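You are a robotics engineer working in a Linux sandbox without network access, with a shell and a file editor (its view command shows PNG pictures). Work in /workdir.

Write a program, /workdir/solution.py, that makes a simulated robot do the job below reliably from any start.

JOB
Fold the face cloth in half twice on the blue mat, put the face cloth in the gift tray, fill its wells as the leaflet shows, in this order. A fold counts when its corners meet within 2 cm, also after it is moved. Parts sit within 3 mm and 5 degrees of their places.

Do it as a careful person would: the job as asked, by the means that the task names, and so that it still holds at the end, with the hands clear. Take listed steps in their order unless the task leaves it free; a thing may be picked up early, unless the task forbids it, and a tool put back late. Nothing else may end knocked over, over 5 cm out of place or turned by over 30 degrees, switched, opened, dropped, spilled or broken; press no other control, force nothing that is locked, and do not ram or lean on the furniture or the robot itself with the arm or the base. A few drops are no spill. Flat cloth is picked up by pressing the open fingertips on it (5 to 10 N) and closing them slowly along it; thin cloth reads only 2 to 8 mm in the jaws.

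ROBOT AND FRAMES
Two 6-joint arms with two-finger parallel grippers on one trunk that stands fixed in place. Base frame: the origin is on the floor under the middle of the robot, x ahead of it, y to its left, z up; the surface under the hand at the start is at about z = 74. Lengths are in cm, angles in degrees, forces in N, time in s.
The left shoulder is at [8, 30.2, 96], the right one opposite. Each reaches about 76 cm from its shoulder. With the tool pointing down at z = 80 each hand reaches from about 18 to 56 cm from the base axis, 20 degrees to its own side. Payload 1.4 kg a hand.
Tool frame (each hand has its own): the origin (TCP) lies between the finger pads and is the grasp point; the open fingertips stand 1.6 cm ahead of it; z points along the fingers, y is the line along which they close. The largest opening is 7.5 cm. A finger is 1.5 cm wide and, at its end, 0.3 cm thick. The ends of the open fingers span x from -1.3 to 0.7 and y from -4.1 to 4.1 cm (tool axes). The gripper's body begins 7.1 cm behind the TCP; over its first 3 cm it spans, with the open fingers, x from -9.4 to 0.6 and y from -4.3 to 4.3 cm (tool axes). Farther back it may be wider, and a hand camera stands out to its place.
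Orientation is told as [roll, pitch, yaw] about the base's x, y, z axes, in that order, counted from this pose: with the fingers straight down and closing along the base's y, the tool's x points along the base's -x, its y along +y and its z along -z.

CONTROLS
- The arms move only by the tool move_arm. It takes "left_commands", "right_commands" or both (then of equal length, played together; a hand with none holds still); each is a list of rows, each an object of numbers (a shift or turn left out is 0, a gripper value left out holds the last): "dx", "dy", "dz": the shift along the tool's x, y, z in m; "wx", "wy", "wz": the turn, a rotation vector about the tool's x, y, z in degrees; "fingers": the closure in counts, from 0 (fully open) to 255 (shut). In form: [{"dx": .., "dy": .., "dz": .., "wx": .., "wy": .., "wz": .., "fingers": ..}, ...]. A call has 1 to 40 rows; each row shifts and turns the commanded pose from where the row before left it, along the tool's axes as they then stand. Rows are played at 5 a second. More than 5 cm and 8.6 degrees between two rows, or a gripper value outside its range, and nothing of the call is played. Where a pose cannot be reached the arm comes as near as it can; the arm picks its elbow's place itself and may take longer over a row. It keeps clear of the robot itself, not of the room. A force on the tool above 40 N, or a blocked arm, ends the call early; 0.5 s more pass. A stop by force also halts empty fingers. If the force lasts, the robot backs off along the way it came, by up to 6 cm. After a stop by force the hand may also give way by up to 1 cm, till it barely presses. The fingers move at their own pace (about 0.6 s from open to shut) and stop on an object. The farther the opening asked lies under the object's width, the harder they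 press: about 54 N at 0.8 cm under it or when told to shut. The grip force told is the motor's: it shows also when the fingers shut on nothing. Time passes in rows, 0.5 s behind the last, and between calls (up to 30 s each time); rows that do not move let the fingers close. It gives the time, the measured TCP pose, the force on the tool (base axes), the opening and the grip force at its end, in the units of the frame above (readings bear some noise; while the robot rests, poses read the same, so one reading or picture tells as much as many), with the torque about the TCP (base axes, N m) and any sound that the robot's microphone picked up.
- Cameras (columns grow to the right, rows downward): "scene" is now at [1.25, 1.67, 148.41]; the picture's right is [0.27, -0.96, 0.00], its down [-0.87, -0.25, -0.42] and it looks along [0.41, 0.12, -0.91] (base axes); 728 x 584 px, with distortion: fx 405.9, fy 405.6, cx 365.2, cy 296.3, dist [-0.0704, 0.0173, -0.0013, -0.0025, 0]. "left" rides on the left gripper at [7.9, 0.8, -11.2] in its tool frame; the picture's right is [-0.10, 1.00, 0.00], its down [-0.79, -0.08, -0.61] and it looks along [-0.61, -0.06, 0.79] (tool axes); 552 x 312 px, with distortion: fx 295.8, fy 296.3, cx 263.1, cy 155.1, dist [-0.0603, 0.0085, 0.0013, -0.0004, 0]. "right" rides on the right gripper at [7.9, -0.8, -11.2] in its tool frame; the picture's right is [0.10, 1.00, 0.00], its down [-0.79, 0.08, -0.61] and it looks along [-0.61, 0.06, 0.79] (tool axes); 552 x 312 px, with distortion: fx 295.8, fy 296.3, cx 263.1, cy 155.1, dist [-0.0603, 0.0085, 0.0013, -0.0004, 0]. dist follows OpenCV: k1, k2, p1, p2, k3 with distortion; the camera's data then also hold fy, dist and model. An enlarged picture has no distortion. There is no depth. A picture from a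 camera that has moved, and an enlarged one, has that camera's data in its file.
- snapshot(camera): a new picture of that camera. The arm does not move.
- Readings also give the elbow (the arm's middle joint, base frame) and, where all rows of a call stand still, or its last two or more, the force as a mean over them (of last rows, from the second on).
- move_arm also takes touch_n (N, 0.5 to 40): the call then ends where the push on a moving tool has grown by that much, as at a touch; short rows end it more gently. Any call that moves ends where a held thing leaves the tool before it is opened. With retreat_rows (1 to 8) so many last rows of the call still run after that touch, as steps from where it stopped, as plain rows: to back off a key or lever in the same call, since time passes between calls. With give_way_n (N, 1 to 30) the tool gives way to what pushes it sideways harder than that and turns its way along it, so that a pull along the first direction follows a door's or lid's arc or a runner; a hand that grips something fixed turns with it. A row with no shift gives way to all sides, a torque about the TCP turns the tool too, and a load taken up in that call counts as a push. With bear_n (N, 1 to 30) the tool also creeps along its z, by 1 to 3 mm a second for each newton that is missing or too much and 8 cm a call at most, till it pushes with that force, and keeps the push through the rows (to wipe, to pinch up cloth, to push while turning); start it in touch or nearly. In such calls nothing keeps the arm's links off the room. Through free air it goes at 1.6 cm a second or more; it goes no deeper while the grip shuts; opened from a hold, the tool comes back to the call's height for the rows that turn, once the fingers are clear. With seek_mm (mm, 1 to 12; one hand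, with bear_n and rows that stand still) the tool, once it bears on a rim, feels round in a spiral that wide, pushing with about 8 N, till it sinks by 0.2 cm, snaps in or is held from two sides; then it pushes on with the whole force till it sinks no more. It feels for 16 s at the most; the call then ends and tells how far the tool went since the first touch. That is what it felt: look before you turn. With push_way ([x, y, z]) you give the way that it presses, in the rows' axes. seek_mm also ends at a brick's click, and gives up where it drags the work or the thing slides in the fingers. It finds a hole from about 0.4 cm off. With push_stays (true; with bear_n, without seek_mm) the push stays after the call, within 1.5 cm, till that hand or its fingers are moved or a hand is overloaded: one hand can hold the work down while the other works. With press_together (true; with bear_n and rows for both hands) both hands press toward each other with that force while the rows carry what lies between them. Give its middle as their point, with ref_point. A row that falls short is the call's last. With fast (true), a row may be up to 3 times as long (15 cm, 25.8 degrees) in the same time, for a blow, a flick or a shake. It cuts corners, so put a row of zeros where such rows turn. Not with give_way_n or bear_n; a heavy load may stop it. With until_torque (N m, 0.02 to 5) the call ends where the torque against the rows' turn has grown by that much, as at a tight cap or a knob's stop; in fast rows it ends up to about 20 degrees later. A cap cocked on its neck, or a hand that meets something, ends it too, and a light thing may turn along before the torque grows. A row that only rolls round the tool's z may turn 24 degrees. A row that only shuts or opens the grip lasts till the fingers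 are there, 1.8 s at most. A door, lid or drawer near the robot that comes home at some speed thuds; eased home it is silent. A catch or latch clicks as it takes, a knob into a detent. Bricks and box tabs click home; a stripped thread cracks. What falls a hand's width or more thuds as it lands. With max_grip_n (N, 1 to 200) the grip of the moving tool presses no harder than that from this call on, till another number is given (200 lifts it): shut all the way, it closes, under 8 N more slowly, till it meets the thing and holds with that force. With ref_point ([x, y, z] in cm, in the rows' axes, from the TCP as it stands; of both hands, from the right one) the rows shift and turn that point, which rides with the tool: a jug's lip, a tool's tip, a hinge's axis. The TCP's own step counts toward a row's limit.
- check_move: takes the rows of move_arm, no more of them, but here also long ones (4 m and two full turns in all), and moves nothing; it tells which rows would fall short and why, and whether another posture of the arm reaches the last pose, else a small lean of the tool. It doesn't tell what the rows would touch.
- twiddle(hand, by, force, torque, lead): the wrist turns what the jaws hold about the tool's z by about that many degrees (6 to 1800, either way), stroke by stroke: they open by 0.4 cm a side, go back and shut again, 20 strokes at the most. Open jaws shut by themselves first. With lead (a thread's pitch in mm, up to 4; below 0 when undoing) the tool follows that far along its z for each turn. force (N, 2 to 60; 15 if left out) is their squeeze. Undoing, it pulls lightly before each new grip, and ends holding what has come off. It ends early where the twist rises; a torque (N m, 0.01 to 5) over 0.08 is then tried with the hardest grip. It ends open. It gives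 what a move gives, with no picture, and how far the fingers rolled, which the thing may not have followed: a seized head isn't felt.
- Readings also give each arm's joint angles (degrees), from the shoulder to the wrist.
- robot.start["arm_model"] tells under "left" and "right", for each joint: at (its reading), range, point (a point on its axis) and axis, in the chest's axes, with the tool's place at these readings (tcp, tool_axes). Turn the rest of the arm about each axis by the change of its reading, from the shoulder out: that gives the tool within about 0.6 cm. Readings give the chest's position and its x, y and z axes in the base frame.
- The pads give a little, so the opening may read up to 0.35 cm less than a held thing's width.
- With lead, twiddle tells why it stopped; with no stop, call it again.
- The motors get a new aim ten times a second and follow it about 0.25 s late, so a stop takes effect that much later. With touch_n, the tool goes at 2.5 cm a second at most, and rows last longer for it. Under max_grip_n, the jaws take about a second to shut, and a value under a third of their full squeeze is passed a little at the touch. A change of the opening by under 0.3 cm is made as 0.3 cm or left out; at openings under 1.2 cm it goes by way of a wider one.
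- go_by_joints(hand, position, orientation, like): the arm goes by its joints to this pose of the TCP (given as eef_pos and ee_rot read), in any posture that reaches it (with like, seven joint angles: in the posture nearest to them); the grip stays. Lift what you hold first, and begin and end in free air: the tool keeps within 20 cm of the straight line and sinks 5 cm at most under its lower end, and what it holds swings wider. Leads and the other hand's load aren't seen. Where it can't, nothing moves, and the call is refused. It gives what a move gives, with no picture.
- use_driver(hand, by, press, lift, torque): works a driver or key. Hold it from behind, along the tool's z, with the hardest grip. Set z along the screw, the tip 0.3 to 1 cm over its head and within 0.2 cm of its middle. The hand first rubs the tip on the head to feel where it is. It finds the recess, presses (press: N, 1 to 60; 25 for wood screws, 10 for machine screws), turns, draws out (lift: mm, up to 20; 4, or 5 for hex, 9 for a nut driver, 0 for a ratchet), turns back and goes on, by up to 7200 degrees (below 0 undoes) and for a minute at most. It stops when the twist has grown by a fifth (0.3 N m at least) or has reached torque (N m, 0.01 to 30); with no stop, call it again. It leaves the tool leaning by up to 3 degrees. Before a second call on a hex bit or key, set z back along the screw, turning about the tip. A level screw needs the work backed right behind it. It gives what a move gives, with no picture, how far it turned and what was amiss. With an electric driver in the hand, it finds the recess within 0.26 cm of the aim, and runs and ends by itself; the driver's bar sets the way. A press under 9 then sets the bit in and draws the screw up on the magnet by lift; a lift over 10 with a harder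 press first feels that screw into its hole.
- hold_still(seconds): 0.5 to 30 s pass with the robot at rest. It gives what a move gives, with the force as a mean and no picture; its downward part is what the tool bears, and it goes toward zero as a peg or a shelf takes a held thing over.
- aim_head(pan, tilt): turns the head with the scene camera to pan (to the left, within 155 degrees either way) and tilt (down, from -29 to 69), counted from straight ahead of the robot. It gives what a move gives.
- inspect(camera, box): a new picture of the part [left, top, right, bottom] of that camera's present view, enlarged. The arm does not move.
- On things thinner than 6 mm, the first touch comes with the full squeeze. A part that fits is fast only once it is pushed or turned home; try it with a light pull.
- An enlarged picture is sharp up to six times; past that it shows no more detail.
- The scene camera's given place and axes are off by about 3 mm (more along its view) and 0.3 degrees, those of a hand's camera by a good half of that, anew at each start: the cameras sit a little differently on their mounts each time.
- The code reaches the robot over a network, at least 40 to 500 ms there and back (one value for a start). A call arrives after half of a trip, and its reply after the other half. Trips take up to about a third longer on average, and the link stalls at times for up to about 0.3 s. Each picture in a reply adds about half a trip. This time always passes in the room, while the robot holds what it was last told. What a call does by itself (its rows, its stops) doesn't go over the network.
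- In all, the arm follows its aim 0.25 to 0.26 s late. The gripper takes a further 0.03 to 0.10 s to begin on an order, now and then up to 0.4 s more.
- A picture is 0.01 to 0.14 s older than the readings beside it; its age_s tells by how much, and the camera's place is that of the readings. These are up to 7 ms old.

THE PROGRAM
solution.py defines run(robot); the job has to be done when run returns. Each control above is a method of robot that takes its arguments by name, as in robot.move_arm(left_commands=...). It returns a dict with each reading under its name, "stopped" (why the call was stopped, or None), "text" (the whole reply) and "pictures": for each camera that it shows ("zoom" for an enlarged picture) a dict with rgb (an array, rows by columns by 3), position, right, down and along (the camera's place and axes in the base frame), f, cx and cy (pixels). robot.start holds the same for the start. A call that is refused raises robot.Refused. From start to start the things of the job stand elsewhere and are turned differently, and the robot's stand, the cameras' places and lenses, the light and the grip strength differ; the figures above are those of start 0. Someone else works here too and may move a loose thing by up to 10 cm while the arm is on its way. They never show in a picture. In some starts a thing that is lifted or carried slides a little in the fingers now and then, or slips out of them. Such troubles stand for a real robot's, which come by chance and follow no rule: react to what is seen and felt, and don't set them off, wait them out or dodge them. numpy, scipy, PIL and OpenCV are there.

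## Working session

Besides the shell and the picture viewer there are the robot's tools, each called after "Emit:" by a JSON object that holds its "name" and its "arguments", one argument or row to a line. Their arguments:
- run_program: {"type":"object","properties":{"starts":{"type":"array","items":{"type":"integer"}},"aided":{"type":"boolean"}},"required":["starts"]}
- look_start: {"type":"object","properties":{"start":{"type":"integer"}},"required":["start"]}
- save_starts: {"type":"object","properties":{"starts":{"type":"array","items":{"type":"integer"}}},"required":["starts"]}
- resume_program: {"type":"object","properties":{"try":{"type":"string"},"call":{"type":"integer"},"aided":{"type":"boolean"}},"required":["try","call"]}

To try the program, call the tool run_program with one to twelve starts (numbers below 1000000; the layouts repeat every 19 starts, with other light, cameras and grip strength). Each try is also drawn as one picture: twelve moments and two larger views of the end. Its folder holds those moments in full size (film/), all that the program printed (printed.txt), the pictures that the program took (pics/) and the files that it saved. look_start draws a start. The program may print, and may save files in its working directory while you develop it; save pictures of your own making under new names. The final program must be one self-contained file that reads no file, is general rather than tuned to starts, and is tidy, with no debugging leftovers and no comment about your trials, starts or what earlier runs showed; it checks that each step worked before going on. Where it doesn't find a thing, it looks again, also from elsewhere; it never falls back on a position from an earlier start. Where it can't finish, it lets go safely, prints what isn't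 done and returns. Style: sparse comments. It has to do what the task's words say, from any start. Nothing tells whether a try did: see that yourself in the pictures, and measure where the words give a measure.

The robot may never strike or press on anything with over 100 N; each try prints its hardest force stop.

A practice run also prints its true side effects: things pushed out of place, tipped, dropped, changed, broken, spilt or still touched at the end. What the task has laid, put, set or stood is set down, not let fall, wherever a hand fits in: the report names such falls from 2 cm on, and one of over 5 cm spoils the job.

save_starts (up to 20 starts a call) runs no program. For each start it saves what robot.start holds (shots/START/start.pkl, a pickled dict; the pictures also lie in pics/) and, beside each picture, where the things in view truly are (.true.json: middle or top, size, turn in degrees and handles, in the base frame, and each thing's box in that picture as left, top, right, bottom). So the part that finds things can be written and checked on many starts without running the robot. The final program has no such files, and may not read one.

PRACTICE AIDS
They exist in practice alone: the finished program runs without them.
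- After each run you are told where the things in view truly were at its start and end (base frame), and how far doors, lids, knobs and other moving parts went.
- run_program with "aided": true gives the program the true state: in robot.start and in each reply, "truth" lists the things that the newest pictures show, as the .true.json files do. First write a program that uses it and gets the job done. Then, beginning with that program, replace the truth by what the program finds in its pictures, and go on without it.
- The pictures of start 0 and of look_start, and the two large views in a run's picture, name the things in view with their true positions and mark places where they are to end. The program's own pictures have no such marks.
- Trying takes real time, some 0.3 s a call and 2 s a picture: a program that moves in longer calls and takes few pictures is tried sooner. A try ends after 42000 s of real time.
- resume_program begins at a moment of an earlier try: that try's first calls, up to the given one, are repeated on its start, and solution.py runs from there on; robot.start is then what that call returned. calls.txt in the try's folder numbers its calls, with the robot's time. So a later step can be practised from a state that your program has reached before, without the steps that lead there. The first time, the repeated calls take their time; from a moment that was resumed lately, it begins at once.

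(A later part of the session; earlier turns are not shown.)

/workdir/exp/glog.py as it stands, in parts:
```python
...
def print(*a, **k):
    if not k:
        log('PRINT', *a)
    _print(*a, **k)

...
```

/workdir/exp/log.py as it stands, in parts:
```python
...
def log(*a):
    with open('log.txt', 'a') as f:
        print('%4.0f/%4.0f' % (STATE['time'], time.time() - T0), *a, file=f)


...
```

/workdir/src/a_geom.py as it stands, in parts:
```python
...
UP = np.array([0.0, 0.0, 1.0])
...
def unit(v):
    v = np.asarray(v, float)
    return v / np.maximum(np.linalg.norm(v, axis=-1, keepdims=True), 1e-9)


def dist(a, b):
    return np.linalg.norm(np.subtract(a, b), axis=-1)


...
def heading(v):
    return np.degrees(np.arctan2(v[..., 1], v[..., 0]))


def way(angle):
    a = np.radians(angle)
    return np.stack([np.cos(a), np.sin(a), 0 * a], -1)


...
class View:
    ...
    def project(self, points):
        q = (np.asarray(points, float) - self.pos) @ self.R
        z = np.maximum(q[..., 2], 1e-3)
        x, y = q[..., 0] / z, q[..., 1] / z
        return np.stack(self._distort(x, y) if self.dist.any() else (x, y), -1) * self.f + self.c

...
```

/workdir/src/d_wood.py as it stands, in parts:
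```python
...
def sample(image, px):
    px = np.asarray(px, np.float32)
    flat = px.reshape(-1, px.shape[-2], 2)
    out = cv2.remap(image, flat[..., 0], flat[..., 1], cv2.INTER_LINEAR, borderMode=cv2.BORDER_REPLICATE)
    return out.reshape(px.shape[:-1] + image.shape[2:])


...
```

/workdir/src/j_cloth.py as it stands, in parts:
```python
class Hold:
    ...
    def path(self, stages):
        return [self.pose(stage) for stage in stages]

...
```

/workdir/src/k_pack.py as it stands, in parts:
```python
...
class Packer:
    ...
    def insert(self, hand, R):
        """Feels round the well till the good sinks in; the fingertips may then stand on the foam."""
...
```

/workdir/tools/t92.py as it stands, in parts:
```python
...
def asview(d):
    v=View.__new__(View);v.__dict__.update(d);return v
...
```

View /workdir/pics/a.png

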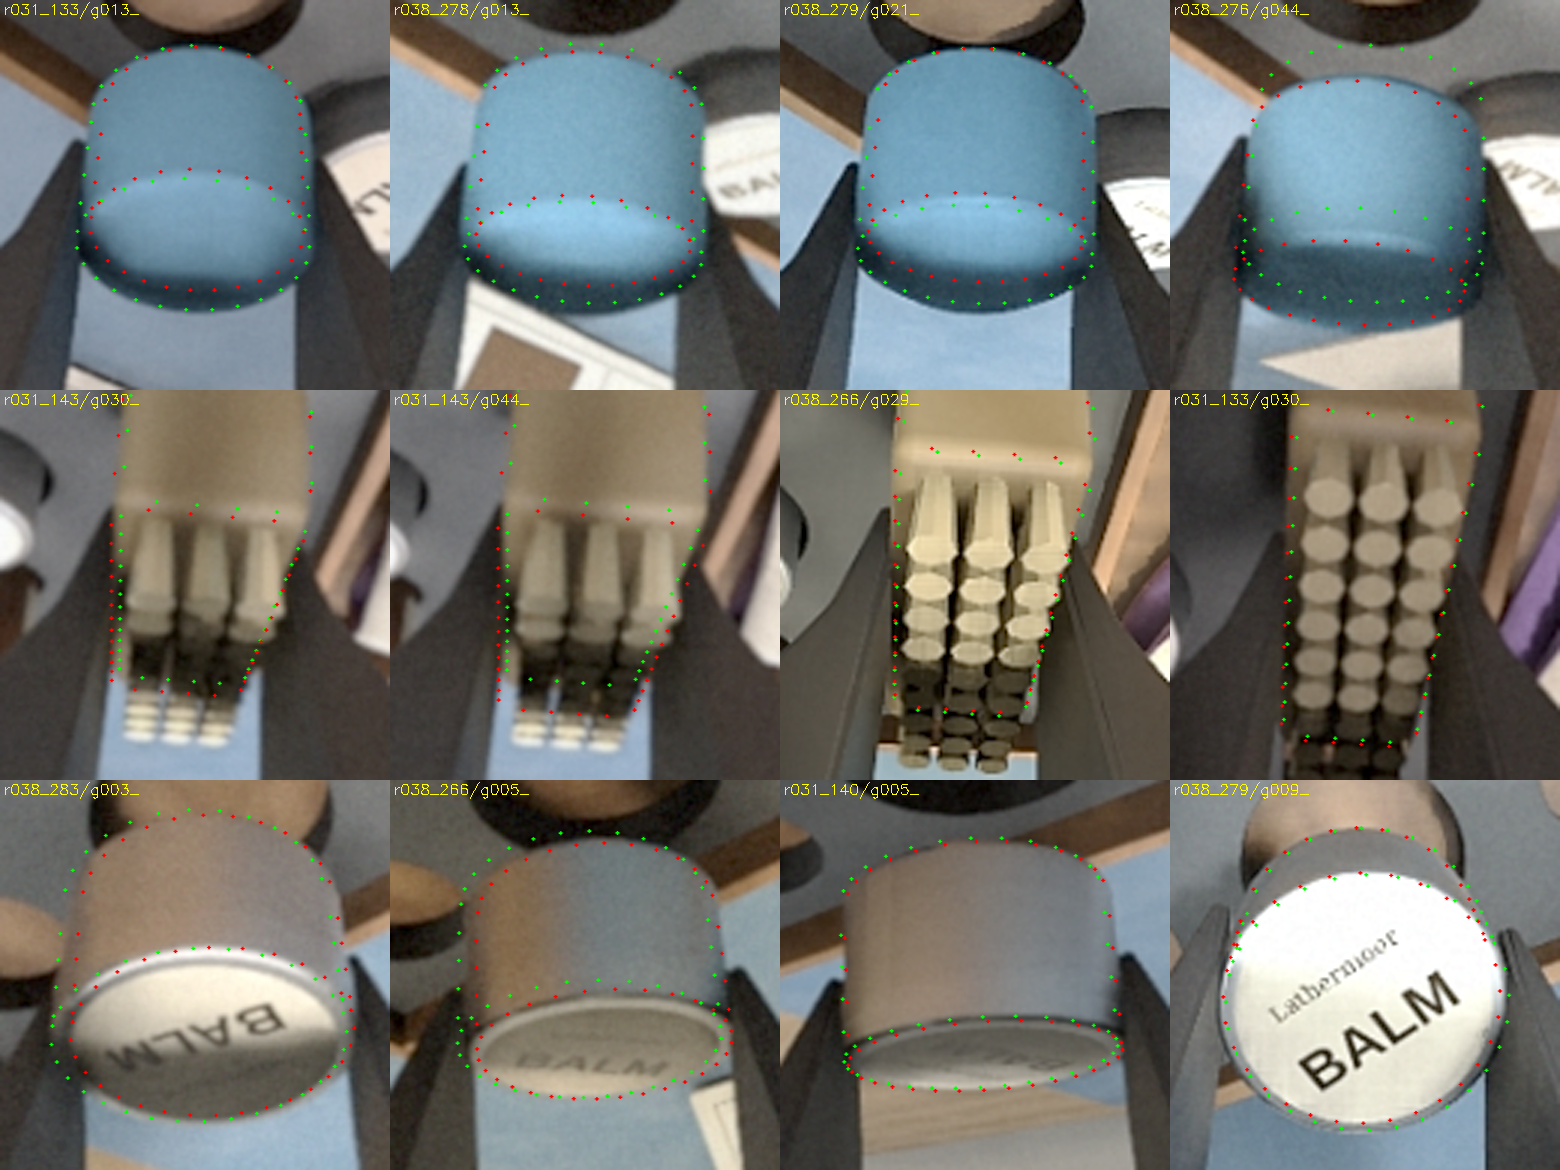

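```bash
cd /workdir && cat > tools/t95.py <<'E'
"""where the edges of the round goods truly lie"""
import sys;sys.path.insert(0,'/workdir/tools')
from t93 import *
np.set_printoptions(precision=2,suppress=True,linewidth=220)
def strength(d,P,T):
    view=d['v'];px=view.project(P);t=unit(view.project(P+0.05*T)-px);n=np.stack([-t[...,1],t[...,0]],-1)
    g=sample(d['gx'],px)*n[...,:1]+sample(d['gy'],px)*n[...,1:]
    return np.sqrt(np.linalg.norm(g,axis=-1)).mean(-1)
for name,R0,tops in (('fizzer',1.85,np.arange(0.6,1.8,0.1)),('tin',2.25,np.arange(0.8,1.9,0.1))):
    rows={}
    for d in D:
        if d['name']!=name or d['tilt']>6: continue
        v=d['v']=asview(d['view']);light=cv2.GaussianBlur(np.log(v.rgb.astype(np.float32)+25),(0,0),0.7);d['gy'],d['gx']=np.gradient(light,axis=(0,1))
        ray=unit(d['true']-v.pos);p=d['true']+d['R'][:,1]*((d['seen'][0]-d['true'])@d['R'][:,1]);az=heading(-ray);th=np.degrees(np.arccos(-ray[2]))
        k='steep' if th<35 else 'mid' if th<56 else 'flat'
        def ring(z,a0,r=R0):
            a=az+a0+np.linspace(-40,40,15);return strength(d,p+way(a)*r+UP*z[:,None,None],way(a+90)[None])
        lim=np.degrees(np.arccos(R0/dist(p[:2],v.pos[:2])));rs=R0+np.arange(-.3,.31,.05);zs=np.linspace(-1.2,0,8)[:,None]*UP
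        side=sum(strength(d,p+way(az+s*lim)*rs[:,None,None]+zs,UP) for s in (1,-1))/2
        rows.setdefault(k,[]).append((ring(tops,0),ring(tops,180),ring(-tops-0.3,0),side))
    print(name,'z',tops,'\n   bottom',-tops-.3,'\n   r',rs)
    for k,r in rows.items():
        for i,l in enumerate(('near','far','bottom','side')): print('  %5s %2d %6s'%(k,len(r),l),np.mean([x[i] for x in r],0))
E
python3 tools/t95.py
```

```text
fizzer z [0.6 0.7 0.8 0.9 1.  1.1 1.2 1.3 1.4 1.5 1.6 1.7 1.8] 
   bottom [-0.9 -1.  -1.1 -1.2 -1.3 -1.4 -1.5 -1.6 -1.7 -1.8 -1.9 -2.  -2.1] 
   r [1.55 1.6  1.65 1.7  1.75 1.8  1.85 1.9  1.95 2.   2.05 2.1  2.15]
    mid 25   near [0.09 0.11 0.15 0.21 0.26 0.25 0.19 0.14 0.13 0.14 0.13 0.13 0.13]
    mid 25    far [0.21 0.22 0.23 0.26 0.34 0.42 0.39 0.26 0.17 0.14 0.13 0.12 0.11]
    mid 25 bottom [0.13 0.14 0.16 0.22 0.32 0.43 0.46 0.41 0.32 0.27 0.23 0.21 0.19]
    mid 25   side [0.24 0.25 0.26 0.27 0.31 0.37 0.45 0.47 0.43 0.33 0.27 0.25 0.26]
   flat 24   near [0.1  0.1  0.11 0.16 0.2  0.23 0.24 0.25 0.25 0.25 0.26 0.28 0.31]
   flat 24    far [0.2  0.19 0.18 0.21 0.27 0.4  0.55 0.54 0.35 0.18 0.14 0.15 0.16]
   flat 24 bottom [0.12 0.12 0.13 0.16 0.24 0.37 0.49 0.44 0.32 0.28 0.26 0.25 0.25]
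   flat 24   side [0.19 0.19 0.2  0.21 0.25 0.33 0.44 0.49 0.45 0.37 0.31 0.3  0.31]
  steep  2   near [0.15 0.19 0.24 0.31 0.37 0.4  0.39 0.35 0.3  0.24 0.18 0.14 0.11]
  steep  2    far [0.11 0.1  0.11 0.17 0.34 0.54 0.6  0.49 0.34 0.29 0.26 0.25 0.25]
  steep  2 bottom [0.26 0.3  0.35 0.39 0.43 0.45 0.44 0.41 0.37 0.33 0.28 0.25 0.23]
  steep  2   side [0.27 0.34 0.4  0.42 0.44 0.47 0.5  0.46 0.33 0.23 0.16 0.14 0.13]
tin z [0.8 0.9 1.  1.1 1.2 1.3 1.4 1.5 1.6 1.7 1.8] 
   bottom [-1.1 -1.2 -1.3 -1.4 -1.5 -1.6 -1.7 -1.8 -1.9 -2.  -2.1] 
   r [1.95 2.   2.05 2.1  2.15 2.2  2.25 2.3  2.35 2.4  2.45 2.5  2.55]
   flat 22   near [0.13 0.12 0.1  0.1  0.15 0.27 0.34 0.39 0.32 0.22 0.21]
   flat 22    far [0.24 0.26 0.28 0.29 0.28 0.29 0.37 0.25 0.17 0.14 0.14]
   flat 22 bottom [0.31 0.49 0.45 0.29 0.24 0.25 0.26 0.25 0.24 0.23 0.23]
   flat 22   side [0.2  0.2  0.2  0.22 0.26 0.32 0.36 0.34 0.29 0.22 0.18 0.2  0.21]
    mid 23   near [0.13 0.12 0.16 0.24 0.37 0.45 0.4  0.36 0.29 0.29 0.26]
    mid 23    far [0.16 0.15 0.19 0.33 0.49 0.48 0.33 0.24 0.14 0.1  0.1 ]
    mid 23 bottom [0.3  0.35 0.35 0.29 0.22 0.19 0.19 0.19 0.19 0.18 0.2 ]
    mid 23   side [0.21 0.2  0.19 0.19 0.22 0.28 0.37 0.37 0.28 0.19 0.17 0.17 0.18]
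  steep  2   near [0.17 0.2  0.27 0.38 0.52 0.64 0.69 0.65 0.54 0.39 0.25]
  steep  2    far [0.15 0.27 0.5  0.58 0.47 0.31 0.35 0.33 0.2  0.13 0.12]
  steep  2 bottom [0.43 0.4  0.34 0.28 0.22 0.2  0.18 0.17 0.16 0.16 0.17]
  steep  2   side [0.32 0.45 0.54 0.55 0.51 0.43 0.36 0.38 0.33 0.26 0.19 0.12 0.11]
```

```bash
cd /workdir && wc -l src/*.py && cat src/k_pack.py
```

```text
   136 src/a_geom.py
    86 src/b_kin.py
   187 src/c_motion.py
   223 src/d_wood.py
    50 src/e_colour.py
   275 src/f_goods.py
   125 src/g_clothsee.py
    77 src/h_room.py
   253 src/i_worker.py
   458 src/j_cloth.py
   348 src/k_pack.py
    17 src/z_run.py
  2235 total


PAD = np.array([-0.3, 0.0, 0.9])
YAWS = np.arange(0.0, 360.0, 15.0)


def turns_left(R):
    """By how many quarter turns a good with these axes is from standing upright."""
    return int(round(1 - R[2, 2]))


class Grip:
    """The fingers on a good that lies level with these axes; p and R are the good's pose in the tool's axes."""

    def __init__(self, good, axes, yaw, lean):
        self.good, self.yaw, self.lean = good, yaw, lean
        self.R = grip_axes(yaw, lean).T @ axes
        self.p = PAD - self.R[:, 2] * good.handle * (turns_left(axes) < 2)
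        self.width = good.extent(self.R[1])
        self.opening = min(self.width + 1.8, 7.5)
        self.cost = abs(lean - 10) / 100 + self.width / 20

    @property
    def points(self):
        return self.good.corners @ self.R.T + self.p

    def tool(self, p, R):
        """The tool's pose when the good has this one."""
        R = R @ self.R.T
        return p - R @ self.p, R

    def leans(self):
        """The leans at which the good can be set down, each with its axes there at no yaw."""
        leans = [lean for lean in self.lean + np.array([0, -90, 90]) if abs(lean) < 65]
        return [(lean, self.good.levelled(grip_axes(0, lean) @ self.R)) for lean in leans]


def grips_on(good, axes):
    upright = abs(axes[2, 2]) > 0.9
    yaws = YAWS if good.round and upright else heading(axes[:, 0 if upright else 2]) + 90 * np.arange(4)
    grips = [Grip(good, axes, yaw, lean) for yaw in yaws for lean in (range(-20, 41, 10) if upright else range(-45, 51, 5))]
    return [grip for grip in grips if grip.width < 6.8 and (good.name != 'brush' or abs(grip.R[1, 2]) < 0.5 or not upright)]


class Planner:
    """Chooses a good's next move: into its well, or to a spot on the mat from which it gets nearer to that."""
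    ENOUGH = 0.25

    def __init__(self, worker, good, failed=()):
        self.worker, self.room, self.good, self.failed, self.known = worker, worker.room, good, failed, {}
        spots = at(grid(np.arange(max(26, worker.mat_front + 6), 49, 3.0), np.arange(-12, 46, 3.0)), MAT_Z)
        gaps = self.room.gap(spots[:, None], but=[good.name], far=9.0)
        costs = dist(spots[:, :2], (34, 8)) / 40 - gaps / 6
        chosen = np.argsort(costs)[:36]
        chosen = chosen[gaps[chosen] > min(5.5, gaps.max() - 0.5)]
        self.spots, self.costs = spots[chosen], (costs[chosen] - costs.min()) / 2

    def ease(self, hand, p, R, opening, back):
        return np.minimum(*(self.room.ease(hand, q, R, opening, [self.good.name]) for q in (p, p + back))).clip(max=1.0)

    def at_pick(self, hand, grips, found):
        p, R = map(np.array, zip(*(grip.tool(found.p, found.R) for grip in grips)))
        ease = np.zeros(len(grips))
        for opening in {grip.opening for grip in grips}:
            some = np.array([grip.opening == opening for grip in grips])
            ease[some] = self.ease(hand, p[some] + UP * 0.2, R[some], opening, -Packer.HOVER * R[some, :, 2])
        return ease - abs(R[:, 2, 1]) / 2

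    def on_mat(self, hand, grip, lean, axes):
        """For each spot and yaw of the tool, how well the good is set down or picked up there."""
        height = self.good.extent(axes[2]) / 2 - (grip_axes(0, lean) @ grip.p)[2]
        key = hand, lean, round(height, 1)
            p, R = np.repeat(self.spots + UP * height, len(YAWS), 0), np.tile(grip_axes(YAWS, lean), (len(self.spots), 1, 1))
            self.known[key] = self.ease(hand, p + UP * 0.2, R, 7.0, -Packer.HOVER * R[..., 2]).reshape(-1, len(YAWS))

    def at_well(self, hand, grip):
        """How well the good goes into its well in this grip, and its best axes there."""
        seat, axes = seated(self.good, self.worker.tray), grip.leans()[0][1]
        yaws = YAWS if self.good.round else heading(seat.R[:, 0]) - heading(axes[:, 0]) + np.array([0, 180])
        key = hand, grip.lean, grip.width, self.good.round or round(yaws[0]) % 360
            p, R = grip.tool(seat.p, turn(UP, yaws) @ axes)
            ease = np.minimum(self.ease(hand, p + UP * 0.7, R, grip.width + 0.8, 3.5 * UP) + 0.3, hand.margin(p, R) / 8)
            self.known[key] = ease.clip(max=1.0) + np.minimum(hand.margin(p, R), 40) / 400 - 0.1
        return self.known[key].max(), turn(UP, yaws[self.known[key].argmax()]) @ axes

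    def onward(self, axes):
        """For each spot and each turn of the good there, how well its next step forward can be done."""
        key = tuple((axes[:, 2] if self.good.round else axes.ravel()).round().astype(int))
            best = np.full((len(self.spots), len(YAWS)), -1.0)
            for hand, grip in product(self.worker.hands, grips_on(self.good, axes)):
                goals = [self.on_mat(hand, grip, *down).max() for down in grip.leans() if turns_left(down[1]) < turns_left(axes)]
                goal = self.at_well(hand, grip)[0] if turns_left(axes) == 0 else max(goals, default=0)
                if goal > 0:
                    here = np.roll(self.on_mat(hand, grip, grip.lean, axes), -round(grip.yaw / 15), 1)
                    best = np.maximum(best, np.minimum(here, goal) - grip.cost / 2)
            self.known[key] = best

    def moves(self, hand, grip, pick, direct):
        """Where the good can go in this grip: value, fit, hand, grip, place and axes; no place means its well."""
        turns = turns_left(grip.leans()[0][1])
        if direct and turns == 0:
            ease, axes = self.at_well(hand, grip)
            fit = min(pick, ease)
            yield fit + 0.1 * (pick + ease) + 3 * (fit > 2 * self.ENOUGH) - grip.cost, fit, hand, grip, None, axes
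        for lean, axes in grip.leans():
            if turns_left(axes) <= turns:
                fit = np.minimum(pick, self.on_mat(hand, grip, lean, axes))
                value = fit + np.minimum(self.onward(axes), 0.8) - self.costs[:, None] - abs(wrap(YAWS - grip.yaw)) / 900 - grip.cost - 1
                value += (fit > self.ENOUGH) * (turns - turns_left(axes)) * 1.5
                i, j = np.unravel_index(value.argmax(), value.shape)
                yield value[i, j], fit[i, j], hand, grip, self.spots[i] + UP * self.good.extent(axes[2]) / 2, turn(UP, YAWS[j]) @ axes

    def choose(self, moves):
        def worth(move):
            value, _, hand, grip = move[:4]
            return value - 0.3 * sum(hand is h and grip.width == g.width and abs(grip.lean - g.lean) <= 10 for h, g in self.failed)
        moves = [move for move in moves if move[1] > 0.05]
        if not moves:
            raise Mishap('the %s is out of reach' % self.good.name)
        self.best = max(moves, key=worth)
        return self.best[2:]

    def plan(self, found):
        level = self.good.levelled(found.R)
        grips, flat = grips_on(self.good, level), tilt_of(found.R @ level.T) < 6
        return self.choose(move for hand in self.worker.hands for grip, pick in zip(grips, self.at_pick(hand, grips, found))
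                           if pick > 0 for move in self.moves(hand, grip, pick, flat))


class Packer:
    """Takes the goods to their wells."""
    HOVER = 6.0
    ASIDE = {'left': (15, 30, 88.5), 'right': (-25, 30, 88.5)}
    DEPTH = Tray.FOAM - Tray.FLOOR
    # Where a good is tried, in mm ahead and aside; the hand's camera is least sure along its view.
    FEELERS = ((-1, 0), (-3.5, 0), (1.5, 0), (-2, 2), (-2, -2), (-6, 0), (-4.5, 2), (-4.5, -2), (0.5, 2), (0.5, -2),
               (4, 0), (-7, 2), (-7, -2), (3, 2), (3, -2))

    def __init__(self, worker):
        self.worker, self.room, self.failed = worker, worker.room, []

    def pick(self, hand, grip, found):
        w = self.worker
        p, R = grip.tool(found.p, found.R)
        w.jaws([hand], grip.opening)
        w.travel(hand, p - R[:, 2] * self.HOVER, R)
        seen = found
        for back, reach, blurs in ((3.5, 0.5, COARSE), (1.8, 0.2, ())):
            view, before = w.snap(hand), seen
            sight = Sight(view, w.mat, found.p, w.fingers_in(view, hand))
            seen = free_fit(sight, before, np.eye(3), np.array([reach, reach, 0.05, 1, 1, 2]), blurs + FINE)
            self.note('pick', hand, view, seen, before)
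            if seen.score < 0.62 or dist(seen.p, before.p) > 3 * reach:
                raise Mishap('the %s is not where it was' % found.good.name)
            p = grip.tool(seen.p, found.R)[0]
            w.go(hand, p - R[:, 2] * back, R, step=2)
            w.settle([hand], 0.15, 1)
        w.go(hand, p, step=1)
        w.settle([hand], 0.15, 2)
        w.jaws([hand], 0, max_grip_n=30 if found.good.round else 48)
        if abs(hand.opening + 0.1 - grip.width) > 0.5:
            raise Mishap('the fingers did not close on the %s' % found.good.name)
        grip.p = grip.p + hand.R.T @ (p - hand.p) * [1, 0, 1]
        hand.load = grip
        w.lose(found.good, p)

    def note(self, *a):
        pass

    def feel(self, hand, view):
        """Finds how the good sits in the fingers."""
        w, grip = self.worker, hand.load
        held = Found(grip.good, hand.p + hand.R @ grip.p, hand.R @ grip.R)
        sight = Sight(view, w.mat, held.p, w.fingers_in(view, hand))
        ray, across = unit(held.p - view.pos), hand.R[:, 1]
        seen = free_fit(sight, held, np.c_[np.cross(across, ray), across, ray], np.array([0.2, 0.08, 0.4, 0.2, 0.4, 0.3]), FINE)
        self.note('feel', hand, view, seen, held)
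        grip.p, grip.R = hand.R.T @ (seen.p - hand.p), hand.R.T @ seen.R
        return seen

    def bear(self, hand, force, rows, **options):
        self.worker.stay(hand, rows, bear_n=force, push_way=(hand.R.T @ -UP).tolist(), **options)

    def release(self, hand, spare):
        w, width = self.worker, hand.load.width
        w.jaws([hand], min(width + spare, 7.5))
        hand.load = None
        hand.resync()
        w.go(hand, hand.p - unit(hand.R[:, 2] - UP) * self.HOVER, step=2)

    def set_down(self, hand, p, R):
        w, grip = self.worker, hand.load
        w.travel(hand, *grip.tool(p + UP * 1.5, R))
        self.feel(hand, w.snap(hand))
        w.go(hand, *grip.tool(p + UP * 0.4, R), step=1)
        w.settle([hand], 0.2, 1)
        self.bear(hand, 4, 6)
        found = Found(grip.good, at(hand.p + hand.R @ grip.p, p[2]), R)
        self.release(hand, 1.8)
        w.place(found)

    def sight_well(self, hand, R):
        """Brings the good over its well; gives the tool's pose with the good seated, as the hand's camera sees both."""
        w, grip = self.worker, hand.load
        seat, drift = seated(grip.good, w.tray).p, np.zeros(6)
        w.travel(hand, *grip.tool(seat + UP * (self.DEPTH + 2.8), R))
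        for prior, height in (((0.6, 0.4), 1.4), ((0.25, 0.15), 0.6)):
            view = w.snap(hand)
            held = self.feel(hand, view)
            hidden = cover(view.shifted(drift), w.others(grip.good) + w.cloth_solid(w.tray), 4)
            hidden |= w.fingers_in(view, hand) | cover(view, [held.solid()], 2)
            placed = place_camera(view.shifted(drift), w.tray, hidden, prior)
            if placed is None:
                raise Mishap('the tray is not where it was')
            drift = drift + placed[0]
            back = from_rotvec(-drift[:3])
            goal = Found(grip.good, view.pos + back @ (seat - view.pos - drift[3:]), back @ R)
            self.note('well', hand, view, goal, held)
            p, axes = grip.tool(goal.p, goal.R)
            self.lower(hand, p + UP * (self.DEPTH + height), axes)
        return p, axes

    def lower(self, hand, p, R):
        """The joints' friction acts alike only on the way down, so each correction comes from above."""
        hand.resync()
        self.worker.move({hand: [(p + UP * 0.7, R), (p, R)]}, step=0.5)
        if dist(hand.p, p) > 1.5:
            raise Mishap('the well is out of reach')

    def try_well(self, hand, p, R, rim):
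        """Lets the good down at this pose of the tool; gives how far above that it comes to rest."""
        for _ in range(4):
            if dist(hand.p[:2], p[:2]) < 0.08 and hand.p[2] > p[2] + rim + 0.2:
                break
            self.lower(hand, p + UP * (rim + 0.6), R)
        self.bear(hand, 5, 8)
        return hand.p[2] - p[2]

    def insert(self, hand, R):
        """Feels round the well till the good sinks in; the fingertips may then stand on the foam."""
        p, R = self.sight_well(hand, R)
        tips = (finger_points(hand.opening) @ R.T + p)[:, 2].min()
        sunk, heights = 0.45 + np.clip(MAT_Z + Tray.FOAM - tips, 0, 0.3), [self.DEPTH]
        for shift in at(self.FEELERS, 0) / 10 @ turn(UP, heading(-R[:, 0])).T:
            rim = np.median(heights)
            heights.append(self.try_well(hand, p + shift, R, rim))
            if heights[-1] < max(sunk, rim - 0.85):
                return self.release(hand, 0.8)
        raise Mishap('the %s did not go into its well' % hand.load.good.name)

    def check_seated(self, good):
        """Looks whether the good stands in its well; if not, it counts as loose again."""
        w, seat = self.worker, seated(good, self.worker.tray)
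        nearer = [solid for solid in w.others(good) if dist(solid.mean(0), w.view.pos) < dist(seat.p, w.view.pos)]
        sight = w.sight(w.zoom(w.view, seat.solid(), 12), seat.p, nearer + w.cloth_solid(w.tray), MAT_Z + Tray.FOAM)
        inside = free_fit(sight, seat, seat.R, np.array([0.1, 0.1, 0.03, 0.5, 0.5, 1.5]), FINE)
        amiss = free_fit(sight, seat, seat.R, np.array([0.5, 0.5, 0.5, 8, 8, 8]), COARSE + FINE)
        self.note('seat', None, sight.view, inside, amiss)
        w.packed = [other for other in w.packed if other is not good]
        if inside.score < max(0.7, amiss.score - 0.15) or dist(inside.p, seat.p) > 0.36:
            w.lose(good, seat.p)
            if amiss.score > 0.9:
                w.place(amiss)
            raise Mishap('the %s does not sit in its well' % good.name)
        w.packed.append(good)
        w.place(seat)

    def onward(self, hand, direct):
        planner = Planner(self.worker, hand.load.good)
        return planner.choose(planner.moves(hand, hand.load, 1.0, direct))[2:]

    def deliver(self, hand, p, R):
        w, grip = self.worker, hand.load
        if p is not None:
            self.set_down(hand, p, R)
            return w.park(hand)
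        self.failed.append((hand, grip))
        self.insert(hand, R)
        w.park(hand)
        w.find_tray()
        self.check_seated(grip.good)

    def step(self, good):
        """Makes the good's next move. One that did not go in is set down for a new grip, unless the tray was moved."""
        w = self.worker
        for hand in w.hands:
            if hand.load:
                return self.deliver(hand, *self.onward(hand, w.tray_moved()))
        w.survey()
        if good.name not in w.found:
            raise Mishap('the %s is not to be seen' % good.name)
        found = w.close_look(w.found[good.name])
        if dist(found.p, seated(good, w.tray).p) < 0.4 and tilt_of(found.R) < 8:
            return w.packed.append(good)
        try:
            hand, grip, p, R = Planner(w, good, self.failed).plan(found)
            self.failed.append((hand, grip))
            self.pick(hand, grip, found)
            self.failed.pop()
        except Mishap:
            w.doubt(found)
            raise
        self.deliver(hand, p, R)

    def back_off(self):
        """Gets the hands out of the way after a mishap; a good that is still held goes aside, out of the tray's sight line."""
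        w = self.worker
        for hand in w.hands:
            hand.resync()
            if hand.load and hand.opening > hand.load.width - 0.6:
                w.go(hand, hand.p + UP * 3)
                w.travel(hand, *hand.kin.pose(np.r_[self.ASIDE[hand.name], hand.kin.polar(hand.p, hand.R)[3:]]))
            elif not w.parked(hand):
                if hand.load:
                    w.lose(hand.load.good, hand.p)
                hand.load = None
                w.jaws([hand], min(7.5, hand.opening + 1.5), may_stop=True)
                w.go(hand, hand.p - unit(hand.R[:, 2] - UP) * self.HOVER, step=2, may_stop=True)
                w.park(hand)

    def pack(self, good):
        self.failed = []
        persist(lambda: self.step(good), self.back_off, lambda: good in self.worker.packed, 14)

    def fill_wells(self):
        """Packs the goods in order, and looks at them all once more at the end."""
        w = self.worker
        for _ in range(3):
            for good in w.goods:
                if good not in w.packed:
                    self.pack(good)
            for good in w.goods[:-1]:
                with suppress(Mishap):
                    self.check_seated(good)
            if len(w.packed) == len(w.goods):
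                return
        raise Mishap('the goods do not stay in their wells')

    def put_away(self):
        """Sets a good that is still held down on the mat."""
        for hand in self.worker.hands:
            if hand.load:
                self.set_down(hand, *self.onward(hand, False))
```

```bash
cd /workdir && cat src/f_goods.py
```

```text
COARSE, FINE = (0.35, 0.3), (0.2, 0.15, 0.12, 0.1, 0.08, 0.06, 0.06, 0.05)


class Good:
    """A thing to be packed: its edges and the colours of its skin, about its middle, with z up."""

    def __init__(self, name, size, handle, cue, rests):
        self.name, self.size, self.handle, self.cue = name, np.array(size, float), handle, cue
        self.round = size[0] == size[1]
        self.rests = [from_rotvec(r) for r in rests]
        self.edges, self.skin = [], []

    def rim(self, radius, z, below, above):
        """A ring between two faces, each given by the slope of its normal."""
        for a in np.linspace(0, 360, int(14 * radius), endpoint=False):
            normals = [way(a) * np.cos(np.radians(s)) + UP * np.sin(np.radians(s)) for s in (below, above)]
            self.edges.append((way(a) * radius + UP * z, way(a + 90), *normals, np.zeros(3)))

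    def barrel(self, radius, low, high, colours):
        for a in range(0, 360, 15):
            for z in np.linspace(low, high, int((high - low) / 0.6) + 2)[1:-1]:
                self.edges.append((way(a) * radius + UP * z, UP, way(a - 7.5), way(a + 7.5), np.ones(3)))
                if a % 30 == 0:
                    self.skin.append((way(a) * radius + UP * z, way(a), colours))

    def disc(self, radius, z, colours):
        for p in np.vstack([circle(0.8 * radius, n=12), circle(0.4 * radius, n=6)]):
            self.skin.append((at(p, z), UP * np.sign(z), colours))

    def line(self, a, b, one, other):
        a, b = np.array(a, float), np.array(b, float)
        n = int(dist(a, b) / 0.5)
        self.edges += [(a + (b - a) * (i + 0.5) / n, unit(b - a), one, other, np.zeros(3)) for i in range(n)]

    def block(self, half, lift, colours):
        axes, half = np.eye(3), np.array(half, float)
        for i in range(3):
            u, v, w = (axes[(i + k) % 3] for k in range(3))
            for s in (-1, 1):
                for t in (-1, 1):
                    mid = (s * v + t * w) * half + UP * lift
                    self.line(mid - u * (half - 0.2), mid + u * (half - 0.2), s * v, t * w)
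                for a in np.linspace(-1, 1, int(half @ v / 0.45) + 1):
                    for b in np.linspace(-1, 1, int(half @ w / 0.45) + 1):
                        p = s * u * half + (a * v + b * w) * (half - 0.4) + UP * lift
                        self.skin.append((p, s * u, colours(p, s * u)))

    def done(self):
        self.points, self.tangents, self.one, self.other, smooth = np.array(self.edges, np.float32).swapaxes(0, 1)
        self.smooth = smooth[:, 0] > 0
        self.spots, self.normals = (np.array([s[k] for s in self.skin], np.float32) for k in (0, 1))
        self.paints = {c: np.array([s[2] == c for s in self.skin]) for c in {s[2] for s in self.skin} if c}
        self.hull = np.vstack([self.points[~self.smooth], self.spots])
        self.corners = self.hull[np.unique((self.hull @ grid(*[(-1, -0.4, 0, 0.4, 1)] * 3).T).argmax(0))]
        return self

    def extent(self, direction):
        """Its size along one of its own axes, or across a round one."""
        return self.size[np.argmax(np.abs(direction))]

    def odds(self, rest):
        """What counts against its lying this way up; the brush's bare back looks like much else."""
        return 0.06 * (rest[2, 2] < 0.9) + 0.15 * (rest[2, 2] < -0.9 and not self.round)

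    def levelled(self, R):
        """The nearest axes with which it lies still on a level top."""
        up = R[:, np.argmax(abs(R[2]))]
        if self.round:
            up = R[:, 2] if abs(R[2, 2]) > 0.7 else unit(UP - R[:, 2] * R[2, 2])
        up = up * np.sign(up[2])
        return turn(np.cross(up, UP), np.degrees(np.arccos(min(up[2], 1)))) @ R


def make_goods():
    """The goods, in the leaflet's order."""
    upright, on_side, over = (0, 0, 0), (90, 0, 0), (180, 0, 0)
    tin = Good('tin', (4.6, 4.6, 2.8), 0.85, 'white cream', (upright, on_side, over))
    tin.rim(2.21, 1.37, 0, 90), tin.rim(2.18, -1.37, -90, 0)
    tin.barrel(2.21, -1.4, 1.4, ''), tin.disc(2.1, 1.4, 'white cream'), tin.disc(2.1, -1.4, '')

    fizzer = Good('fizzer', (3.8, 3.8, 3.2), 0.65, 'cyan', (upright, on_side))
    fizzer.rim(1.83, 1.11, 0, 80), fizzer.rim(1.84, -1.54, -90, 0)
    fizzer.barrel(1.85, -1.6, 1.2, 'cyan'), fizzer.disc(1.6, 1.45, 'cyan white'), fizzer.disc(1.7, -1.6, 'cyan white')

    bottle = Good('bottle', (3.2, 3.2, 7.6), 0.0, 'amber', (upright, on_side))
    bottle.rim(1.56, -3.75, -90, 0), bottle.rim(1.56, 1.12, 0, 25), bottle.rim(0.96, 3.77, 0, 90), bottle.rim(0.96, 2.28, 0, 0)
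    bottle.barrel(1.57, -3.8, 1.2, 'amber cream'), bottle.barrel(0.94, 2.3, 3.8, 'black')
    bottle.disc(0.95, 3.8, 'black'), bottle.disc(1.5, -3.8, 'amber')
    bottle.skin += [(way(a) * 1.45 + UP * z, way(a) + 0.4 * UP, 'amber') for a in range(0, 360, 20) for z in (0.8, 1.3)]

    soap = Good('soap', (6.4, 2.4, 4.6), 0.8, 'purple', (upright, on_side, (0, 90, 0)))
    soap.block((3.14, 1.14, 2.22), 0, lambda p, n: 'cream white' if abs(p[0]) < 1.7 else 'purple')
    for x in (-1.77, 1.77):
        for s in (-1, 1):
            soap.line((x, s * 1.2, -2.2), (x, s * 1.2, 2.2), [0, s, 0], [0, s, 0])
            soap.line((x, -1.1, s * 2.3), (x, 1.1, s * 2.3), s * UP, s * UP)

    brush = Good('brush', (7.2, 2.6, 3.5), 0.3, 'bristles', (upright, on_side, over))
    brush.block((3.5, 1.25, 1.06), -0.58, lambda p, n: '' if n[2] > 0 else 'brown wood')
    brush.skin += [((0.745 * i, 0.72 * j, 1.75), UP, 'tips') for i in range(-4, 5) for j in (-1, 0, 1)]
    brush.skin += [((0.75 * i, 0.6 * j, 1.2), unit([0, j, 0.3]), 'bristles') for i in range(-4, 5) for j in (-1, 1)]
    return [g.done() for g in (tin, fizzer, bottle, brush, soap)]


class Sight:
    """A picture made ready for matching the goods; nothing shows below the floor."""

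    def __init__(self, view, mat, near, hidden=None, floor=0.0, sharpest=22.0):
        scale = view.f[0] / dist(view.pos, near)
        self.view = view.scaled(min(1.0, sharpest / scale))
        self.scale = min(scale, sharpest)
        self.open = np.ones((self.view.h, self.view.w), np.float32)
        if hidden is not None:
            self.open -= cv2.resize(hidden, (self.view.w, self.view.h), interpolation=cv2.INTER_NEAREST)
        self.open[[0, -1]] = self.open[:, [0, -1]] = 0
        self.floor = floor
        self.maps = colour_shares(self.view, mat)
        light = cv2.GaussianBlur(np.log(self.view.rgb.astype(np.float32) + 25), (0, 0), 0.9)
        gy, gx = np.gradient(light, axis=(0, 1))
        power = (gx * gx + gy * gy).sum(-1) + 0.035 ** 2
        self.maps['slant'] = np.dstack([(gx * gx - gy * gy).sum(-1) / power, 2 * (gx * gy).sum(-1) / power])
        grey = light.mean(-1)
        spots = self.soften(grey, 0.1) - self.soften(grey, 0.35)
        dots = self.soften(grey, 0.14) - self.soften(grey, 0.3)
        dots /= np.maximum(ndi.maximum_filter(dots, 1 + 2 * int(0.25 * self.scale)), 0.06)
        self.maps['tips'] = (dots * abs(dots)).clip(-0.5) * np.minimum(1, self.get('white cream', 0) + 0.3)
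        self.maps['bristles'] = np.clip(self.soften(np.minimum(abs(spots), 0.15), 0.4) / 0.1, 0, 1) ** 2

    def soften(self, image, blur):
        return cv2.GaussianBlur(image, (0, 0), max(0.3, blur * self.scale))

    def get(self, names, blur):
        if (names, blur) not in self.maps:
            image = sum(self.maps[n] for n in names.split())
            if names == 'tips':
                image = ndi.maximum_filter(image, 1 + 2 * int(2.2 * blur * self.scale))
            image = self.soften(image, blur)
            self.maps[names, blur] = image * np.hypot(1, 0.75 * blur * self.scale) if names == 'slant' else np.minimum(image, 1)
        return self.maps[names, blur]

    def score(self, good, places, axes, blur):
        """How well the edges and the colours agree, for each of these poses."""
        axes, places = np.asarray(axes, np.float32), np.asarray(places, np.float32)[:, None]
        eye = (self.view.pos.astype(np.float32) - places) @ axes
        back = axes.swapaxes(1, 2)
        a, b = (((eye - good.points) * n).sum(-1) > 0 for n in (good.one, good.other))
        points, spots = good.points @ back + places, good.spots @ back + places
        px = self.view.project(points)
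        t = self.view.project(points + 0.1 * good.tangents @ back) - px
        weight = np.where(good.smooth, a ^ b, a | b) * sample(self.open, px) * (points[..., 2] > self.floor)
        slant = sample(self.get('slant', blur), px)
        agree = -(slant[..., 0] * (t[..., 0] ** 2 - t[..., 1] ** 2) + slant[..., 1] * 2 * t[..., 0] * t[..., 1])
        agree = np.tanh(1.5 * agree / ((t * t).sum(-1) + 0.1))
        edges = (agree * weight).sum(1) / (weight.sum(1) + 3)
        px = self.view.project(spots)
        facing = np.clip(((eye - good.spots) * good.normals).sum(-1) / np.linalg.norm(eye, axis=-1), 0, 0.5)
        facing, total, count = facing * sample(self.open, px) * (spots[..., 2] > self.floor), 0, 0
        for paint, which in good.paints.items():
            seen = facing[:, which].sum(1) + 1.5
            share, shown = (sample(self.get(paint, blur / 2), px[:, which]) * facing[:, which]).sum(1) / seen, 1 - 1.5 / seen
            total, count = total + share, count + shown
            if paint == 'tips':
                edges += 0.8 * (share - 0.5 * shown)
        return edges + 0.6 * (total + 0.05) / (count + 0.2)


def climb(score, x, spread, blurs, count=160):
    """Finds the best x nearby: random trials, drawn ever closer round the best ones."""
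    dice, x, spread = np.random.default_rng(0), np.array(x, float), np.array(spread, float)
    shape = np.diag(spread ** 2)
    for blur in blurs:
        trials = np.vstack([x, dice.multivariate_normal(x, shape, count)])
        best = trials[np.argsort(-score(trials, blur))[:count // 8]]
        weights = np.linspace(1, 0.2, len(best))
        shape = 0.3 * shape + 0.7 * np.cov((best - x).T, aweights=weights) + 0.25 * np.outer(best[0] - x, best[0] - x)
        x = np.average(best, 0, weights)
    return x, float(score(x[None], blurs[-1])[0])


class Found:
    """A good as it was seen."""

    def __init__(self, good, p, R, score=0.0):
        self.good, self.p, self.R, self.score = good, p, R, score

    def solid(self):
        return self.good.hull @ self.R.T + self.p


def seated(good, tray):
    return Found(good, tray.well(good.name) + UP * good.size[2] / 2, turn(UP, tray.pose[2] + 90))


def free_fit(sight, found, axes, spread, blurs):
    """The pose nearby that fits best, shifted along and turned about these axes by about that spread."""
    def poses(x):
        x = x * spread
        return found.p + x[:, :3] @ axes.T, from_rotvec(x[:, 3:] @ axes.T) @ found.R

    def score(x, blur):
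        return sight.score(found.good, *poses(x), blur) - 0.01 * (np.sqrt(1 + dot(x, x)) - 1)
    x, value = climb(score, np.zeros(6), np.ones(6), blurs)
    return Found(found.good, *(a[0] for a in poses(x[None])), value)


class Ground:
    """How high above the mat the things are on which a good may lie."""
    CELL, LOW = 0.1, np.array([0.0, -70.0])

    def __init__(self, board, tray, cloth_packed):
        compartment = tray.HEIGHT + 0.4 if cloth_packed else tray.FLOOR
        parts = [(board, board.OUTLINE, board.HEIGHT), (tray, tray.OUTLINE, tray.HEIGHT), (tray, tray.INLAY, tray.FOAM),
                 (tray, rectangle((9.5, 9.5), tray.COMPARTMENT[:2]), compartment)]
        self.exact = np.zeros((1700, 900), np.float32)
        for thing, outline, height in parts + [(tray, well, tray.FLOOR) for well in tray.WELLS.values()]:
            cv2.fillConvexPoly(self.exact, self.cells(thing.world(at(outline, 0))), height)
        self.least, self.most = cv2.erode(self.exact, np.ones((7, 7))), cv2.dilate(self.exact, np.ones((7, 7)))

    def cells(self, points):
        return np.round((points[..., :2] - self.LOW) / self.CELL).clip(0, [899, 1699]).astype(np.int32)

    def under(self, points, heights):
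        cells = self.cells(points)
        return heights[cells[..., 1], cells[..., 0]]

    def rest(self, good, rest, x):
        """Poses from rows of (x, y, yaw, two tilts), let down on the ground, and how unlikely each is."""
        places, axes, tilt = at(x[:, :2], MAT_Z), from_rotvec(x[:, 2:3] * UP) @ rest, at(x[:, 3:], 0)
        low = self.under(places, self.least)
        uneven = self.under(good.hull @ axes.swapaxes(1, 2) + places[:, None], self.most).max(1) > low
        axes = from_rotvec(tilt * uneven[:, None]) @ axes
        hull = good.hull @ axes.swapaxes(1, 2)
        heights = self.under(hull + places[:, None], self.exact)
        on_low = low - hull[..., 2].min(1)
        on_high = np.where(heights > low[:, None], heights - hull[..., 2], 0).max(1)
        gap = np.minimum(abs(on_low - on_high), np.linalg.norm(tilt, axis=1) / 10 + (on_high > on_low))
        gap *= uneven & (self.under(places, self.most) == low)
        places[:, 2] += np.maximum(on_low, on_high)
        return places, axes, 0.08 * gap + (1e-3 if good.round else 3e-3) * np.linalg.norm(tilt, axis=1)


def settle_fit(sight, good, rest, x, ground, spread, blurs):
    def score(x, blur):
        places, axes, odd = ground.rest(good, rest, x)
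        return sight.score(good, places, axes, blur) - odd - good.odds(rest)
    x, value = climb(score, x, spread, blurs)
    places, axes, _ = ground.rest(good, rest, x[None])
    return Found(good, places[0], axes[0], value)


def refit(sight, found, ground, spread, blurs):
    rest = found.good.levelled(found.R)
    return settle_fit(sight, found.good, rest, np.r_[found.p[:2], 0, to_rotvec(found.R @ rest.T)[:2]], ground, spread, blurs)


def seek_good(sight, good, ground, area):
    """The likeliest pose of a good within that outline."""
    cue = sight.get(good.cue, 0.9) - 0.7 * sight.get(good.cue, 3.0)
    rows, cols = np.nonzero((cue == ndi.maximum_filter(cue, int(3 * sight.scale))) & (cue > 0.03) & (sight.open > 0))
    peaks = sight.view.on_level(np.c_[cols, rows], MAT_Z + 2.8)[np.argsort(-cue[rows, cols])]
    seeds, steps = [], np.arange(-1.8, 1.9, 0.6)
    for peak in peaks[outside_by(area, peaks) < 0][:5]:
        for k, rest in enumerate(good.rests):
            upright = abs(rest[2, 2]) > 0.9
            yaws = [0] if good.round and upright else np.arange(0, 180 if good.name == 'soap' or upright else 360, 15)
            x = grid(peak[0] + steps, peak[1] + steps, yaws, [0], [0])
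            value = sight.score(good, *ground.rest(good, rest, x)[:2], 0.3)
            seeds.append((value.max(), k, x[value.argmax()]))
    seeds.sort(key=lambda seed: -seed[0])
    seeds = [seed for seed in seeds if seed[1] == 0][:2] + [seed for seed in seeds if seed[1] > 0][:3]
    found = [settle_fit(sight, good, good.rests[k], x, ground, (0.4, 0.4, 7, 10, 10), (0.25, 0.2, 0.15, 0.12, 0.08, 0.08))
             for _, k, x in seeds]
    return max(found, key=lambda one: one.score, default=None)
```

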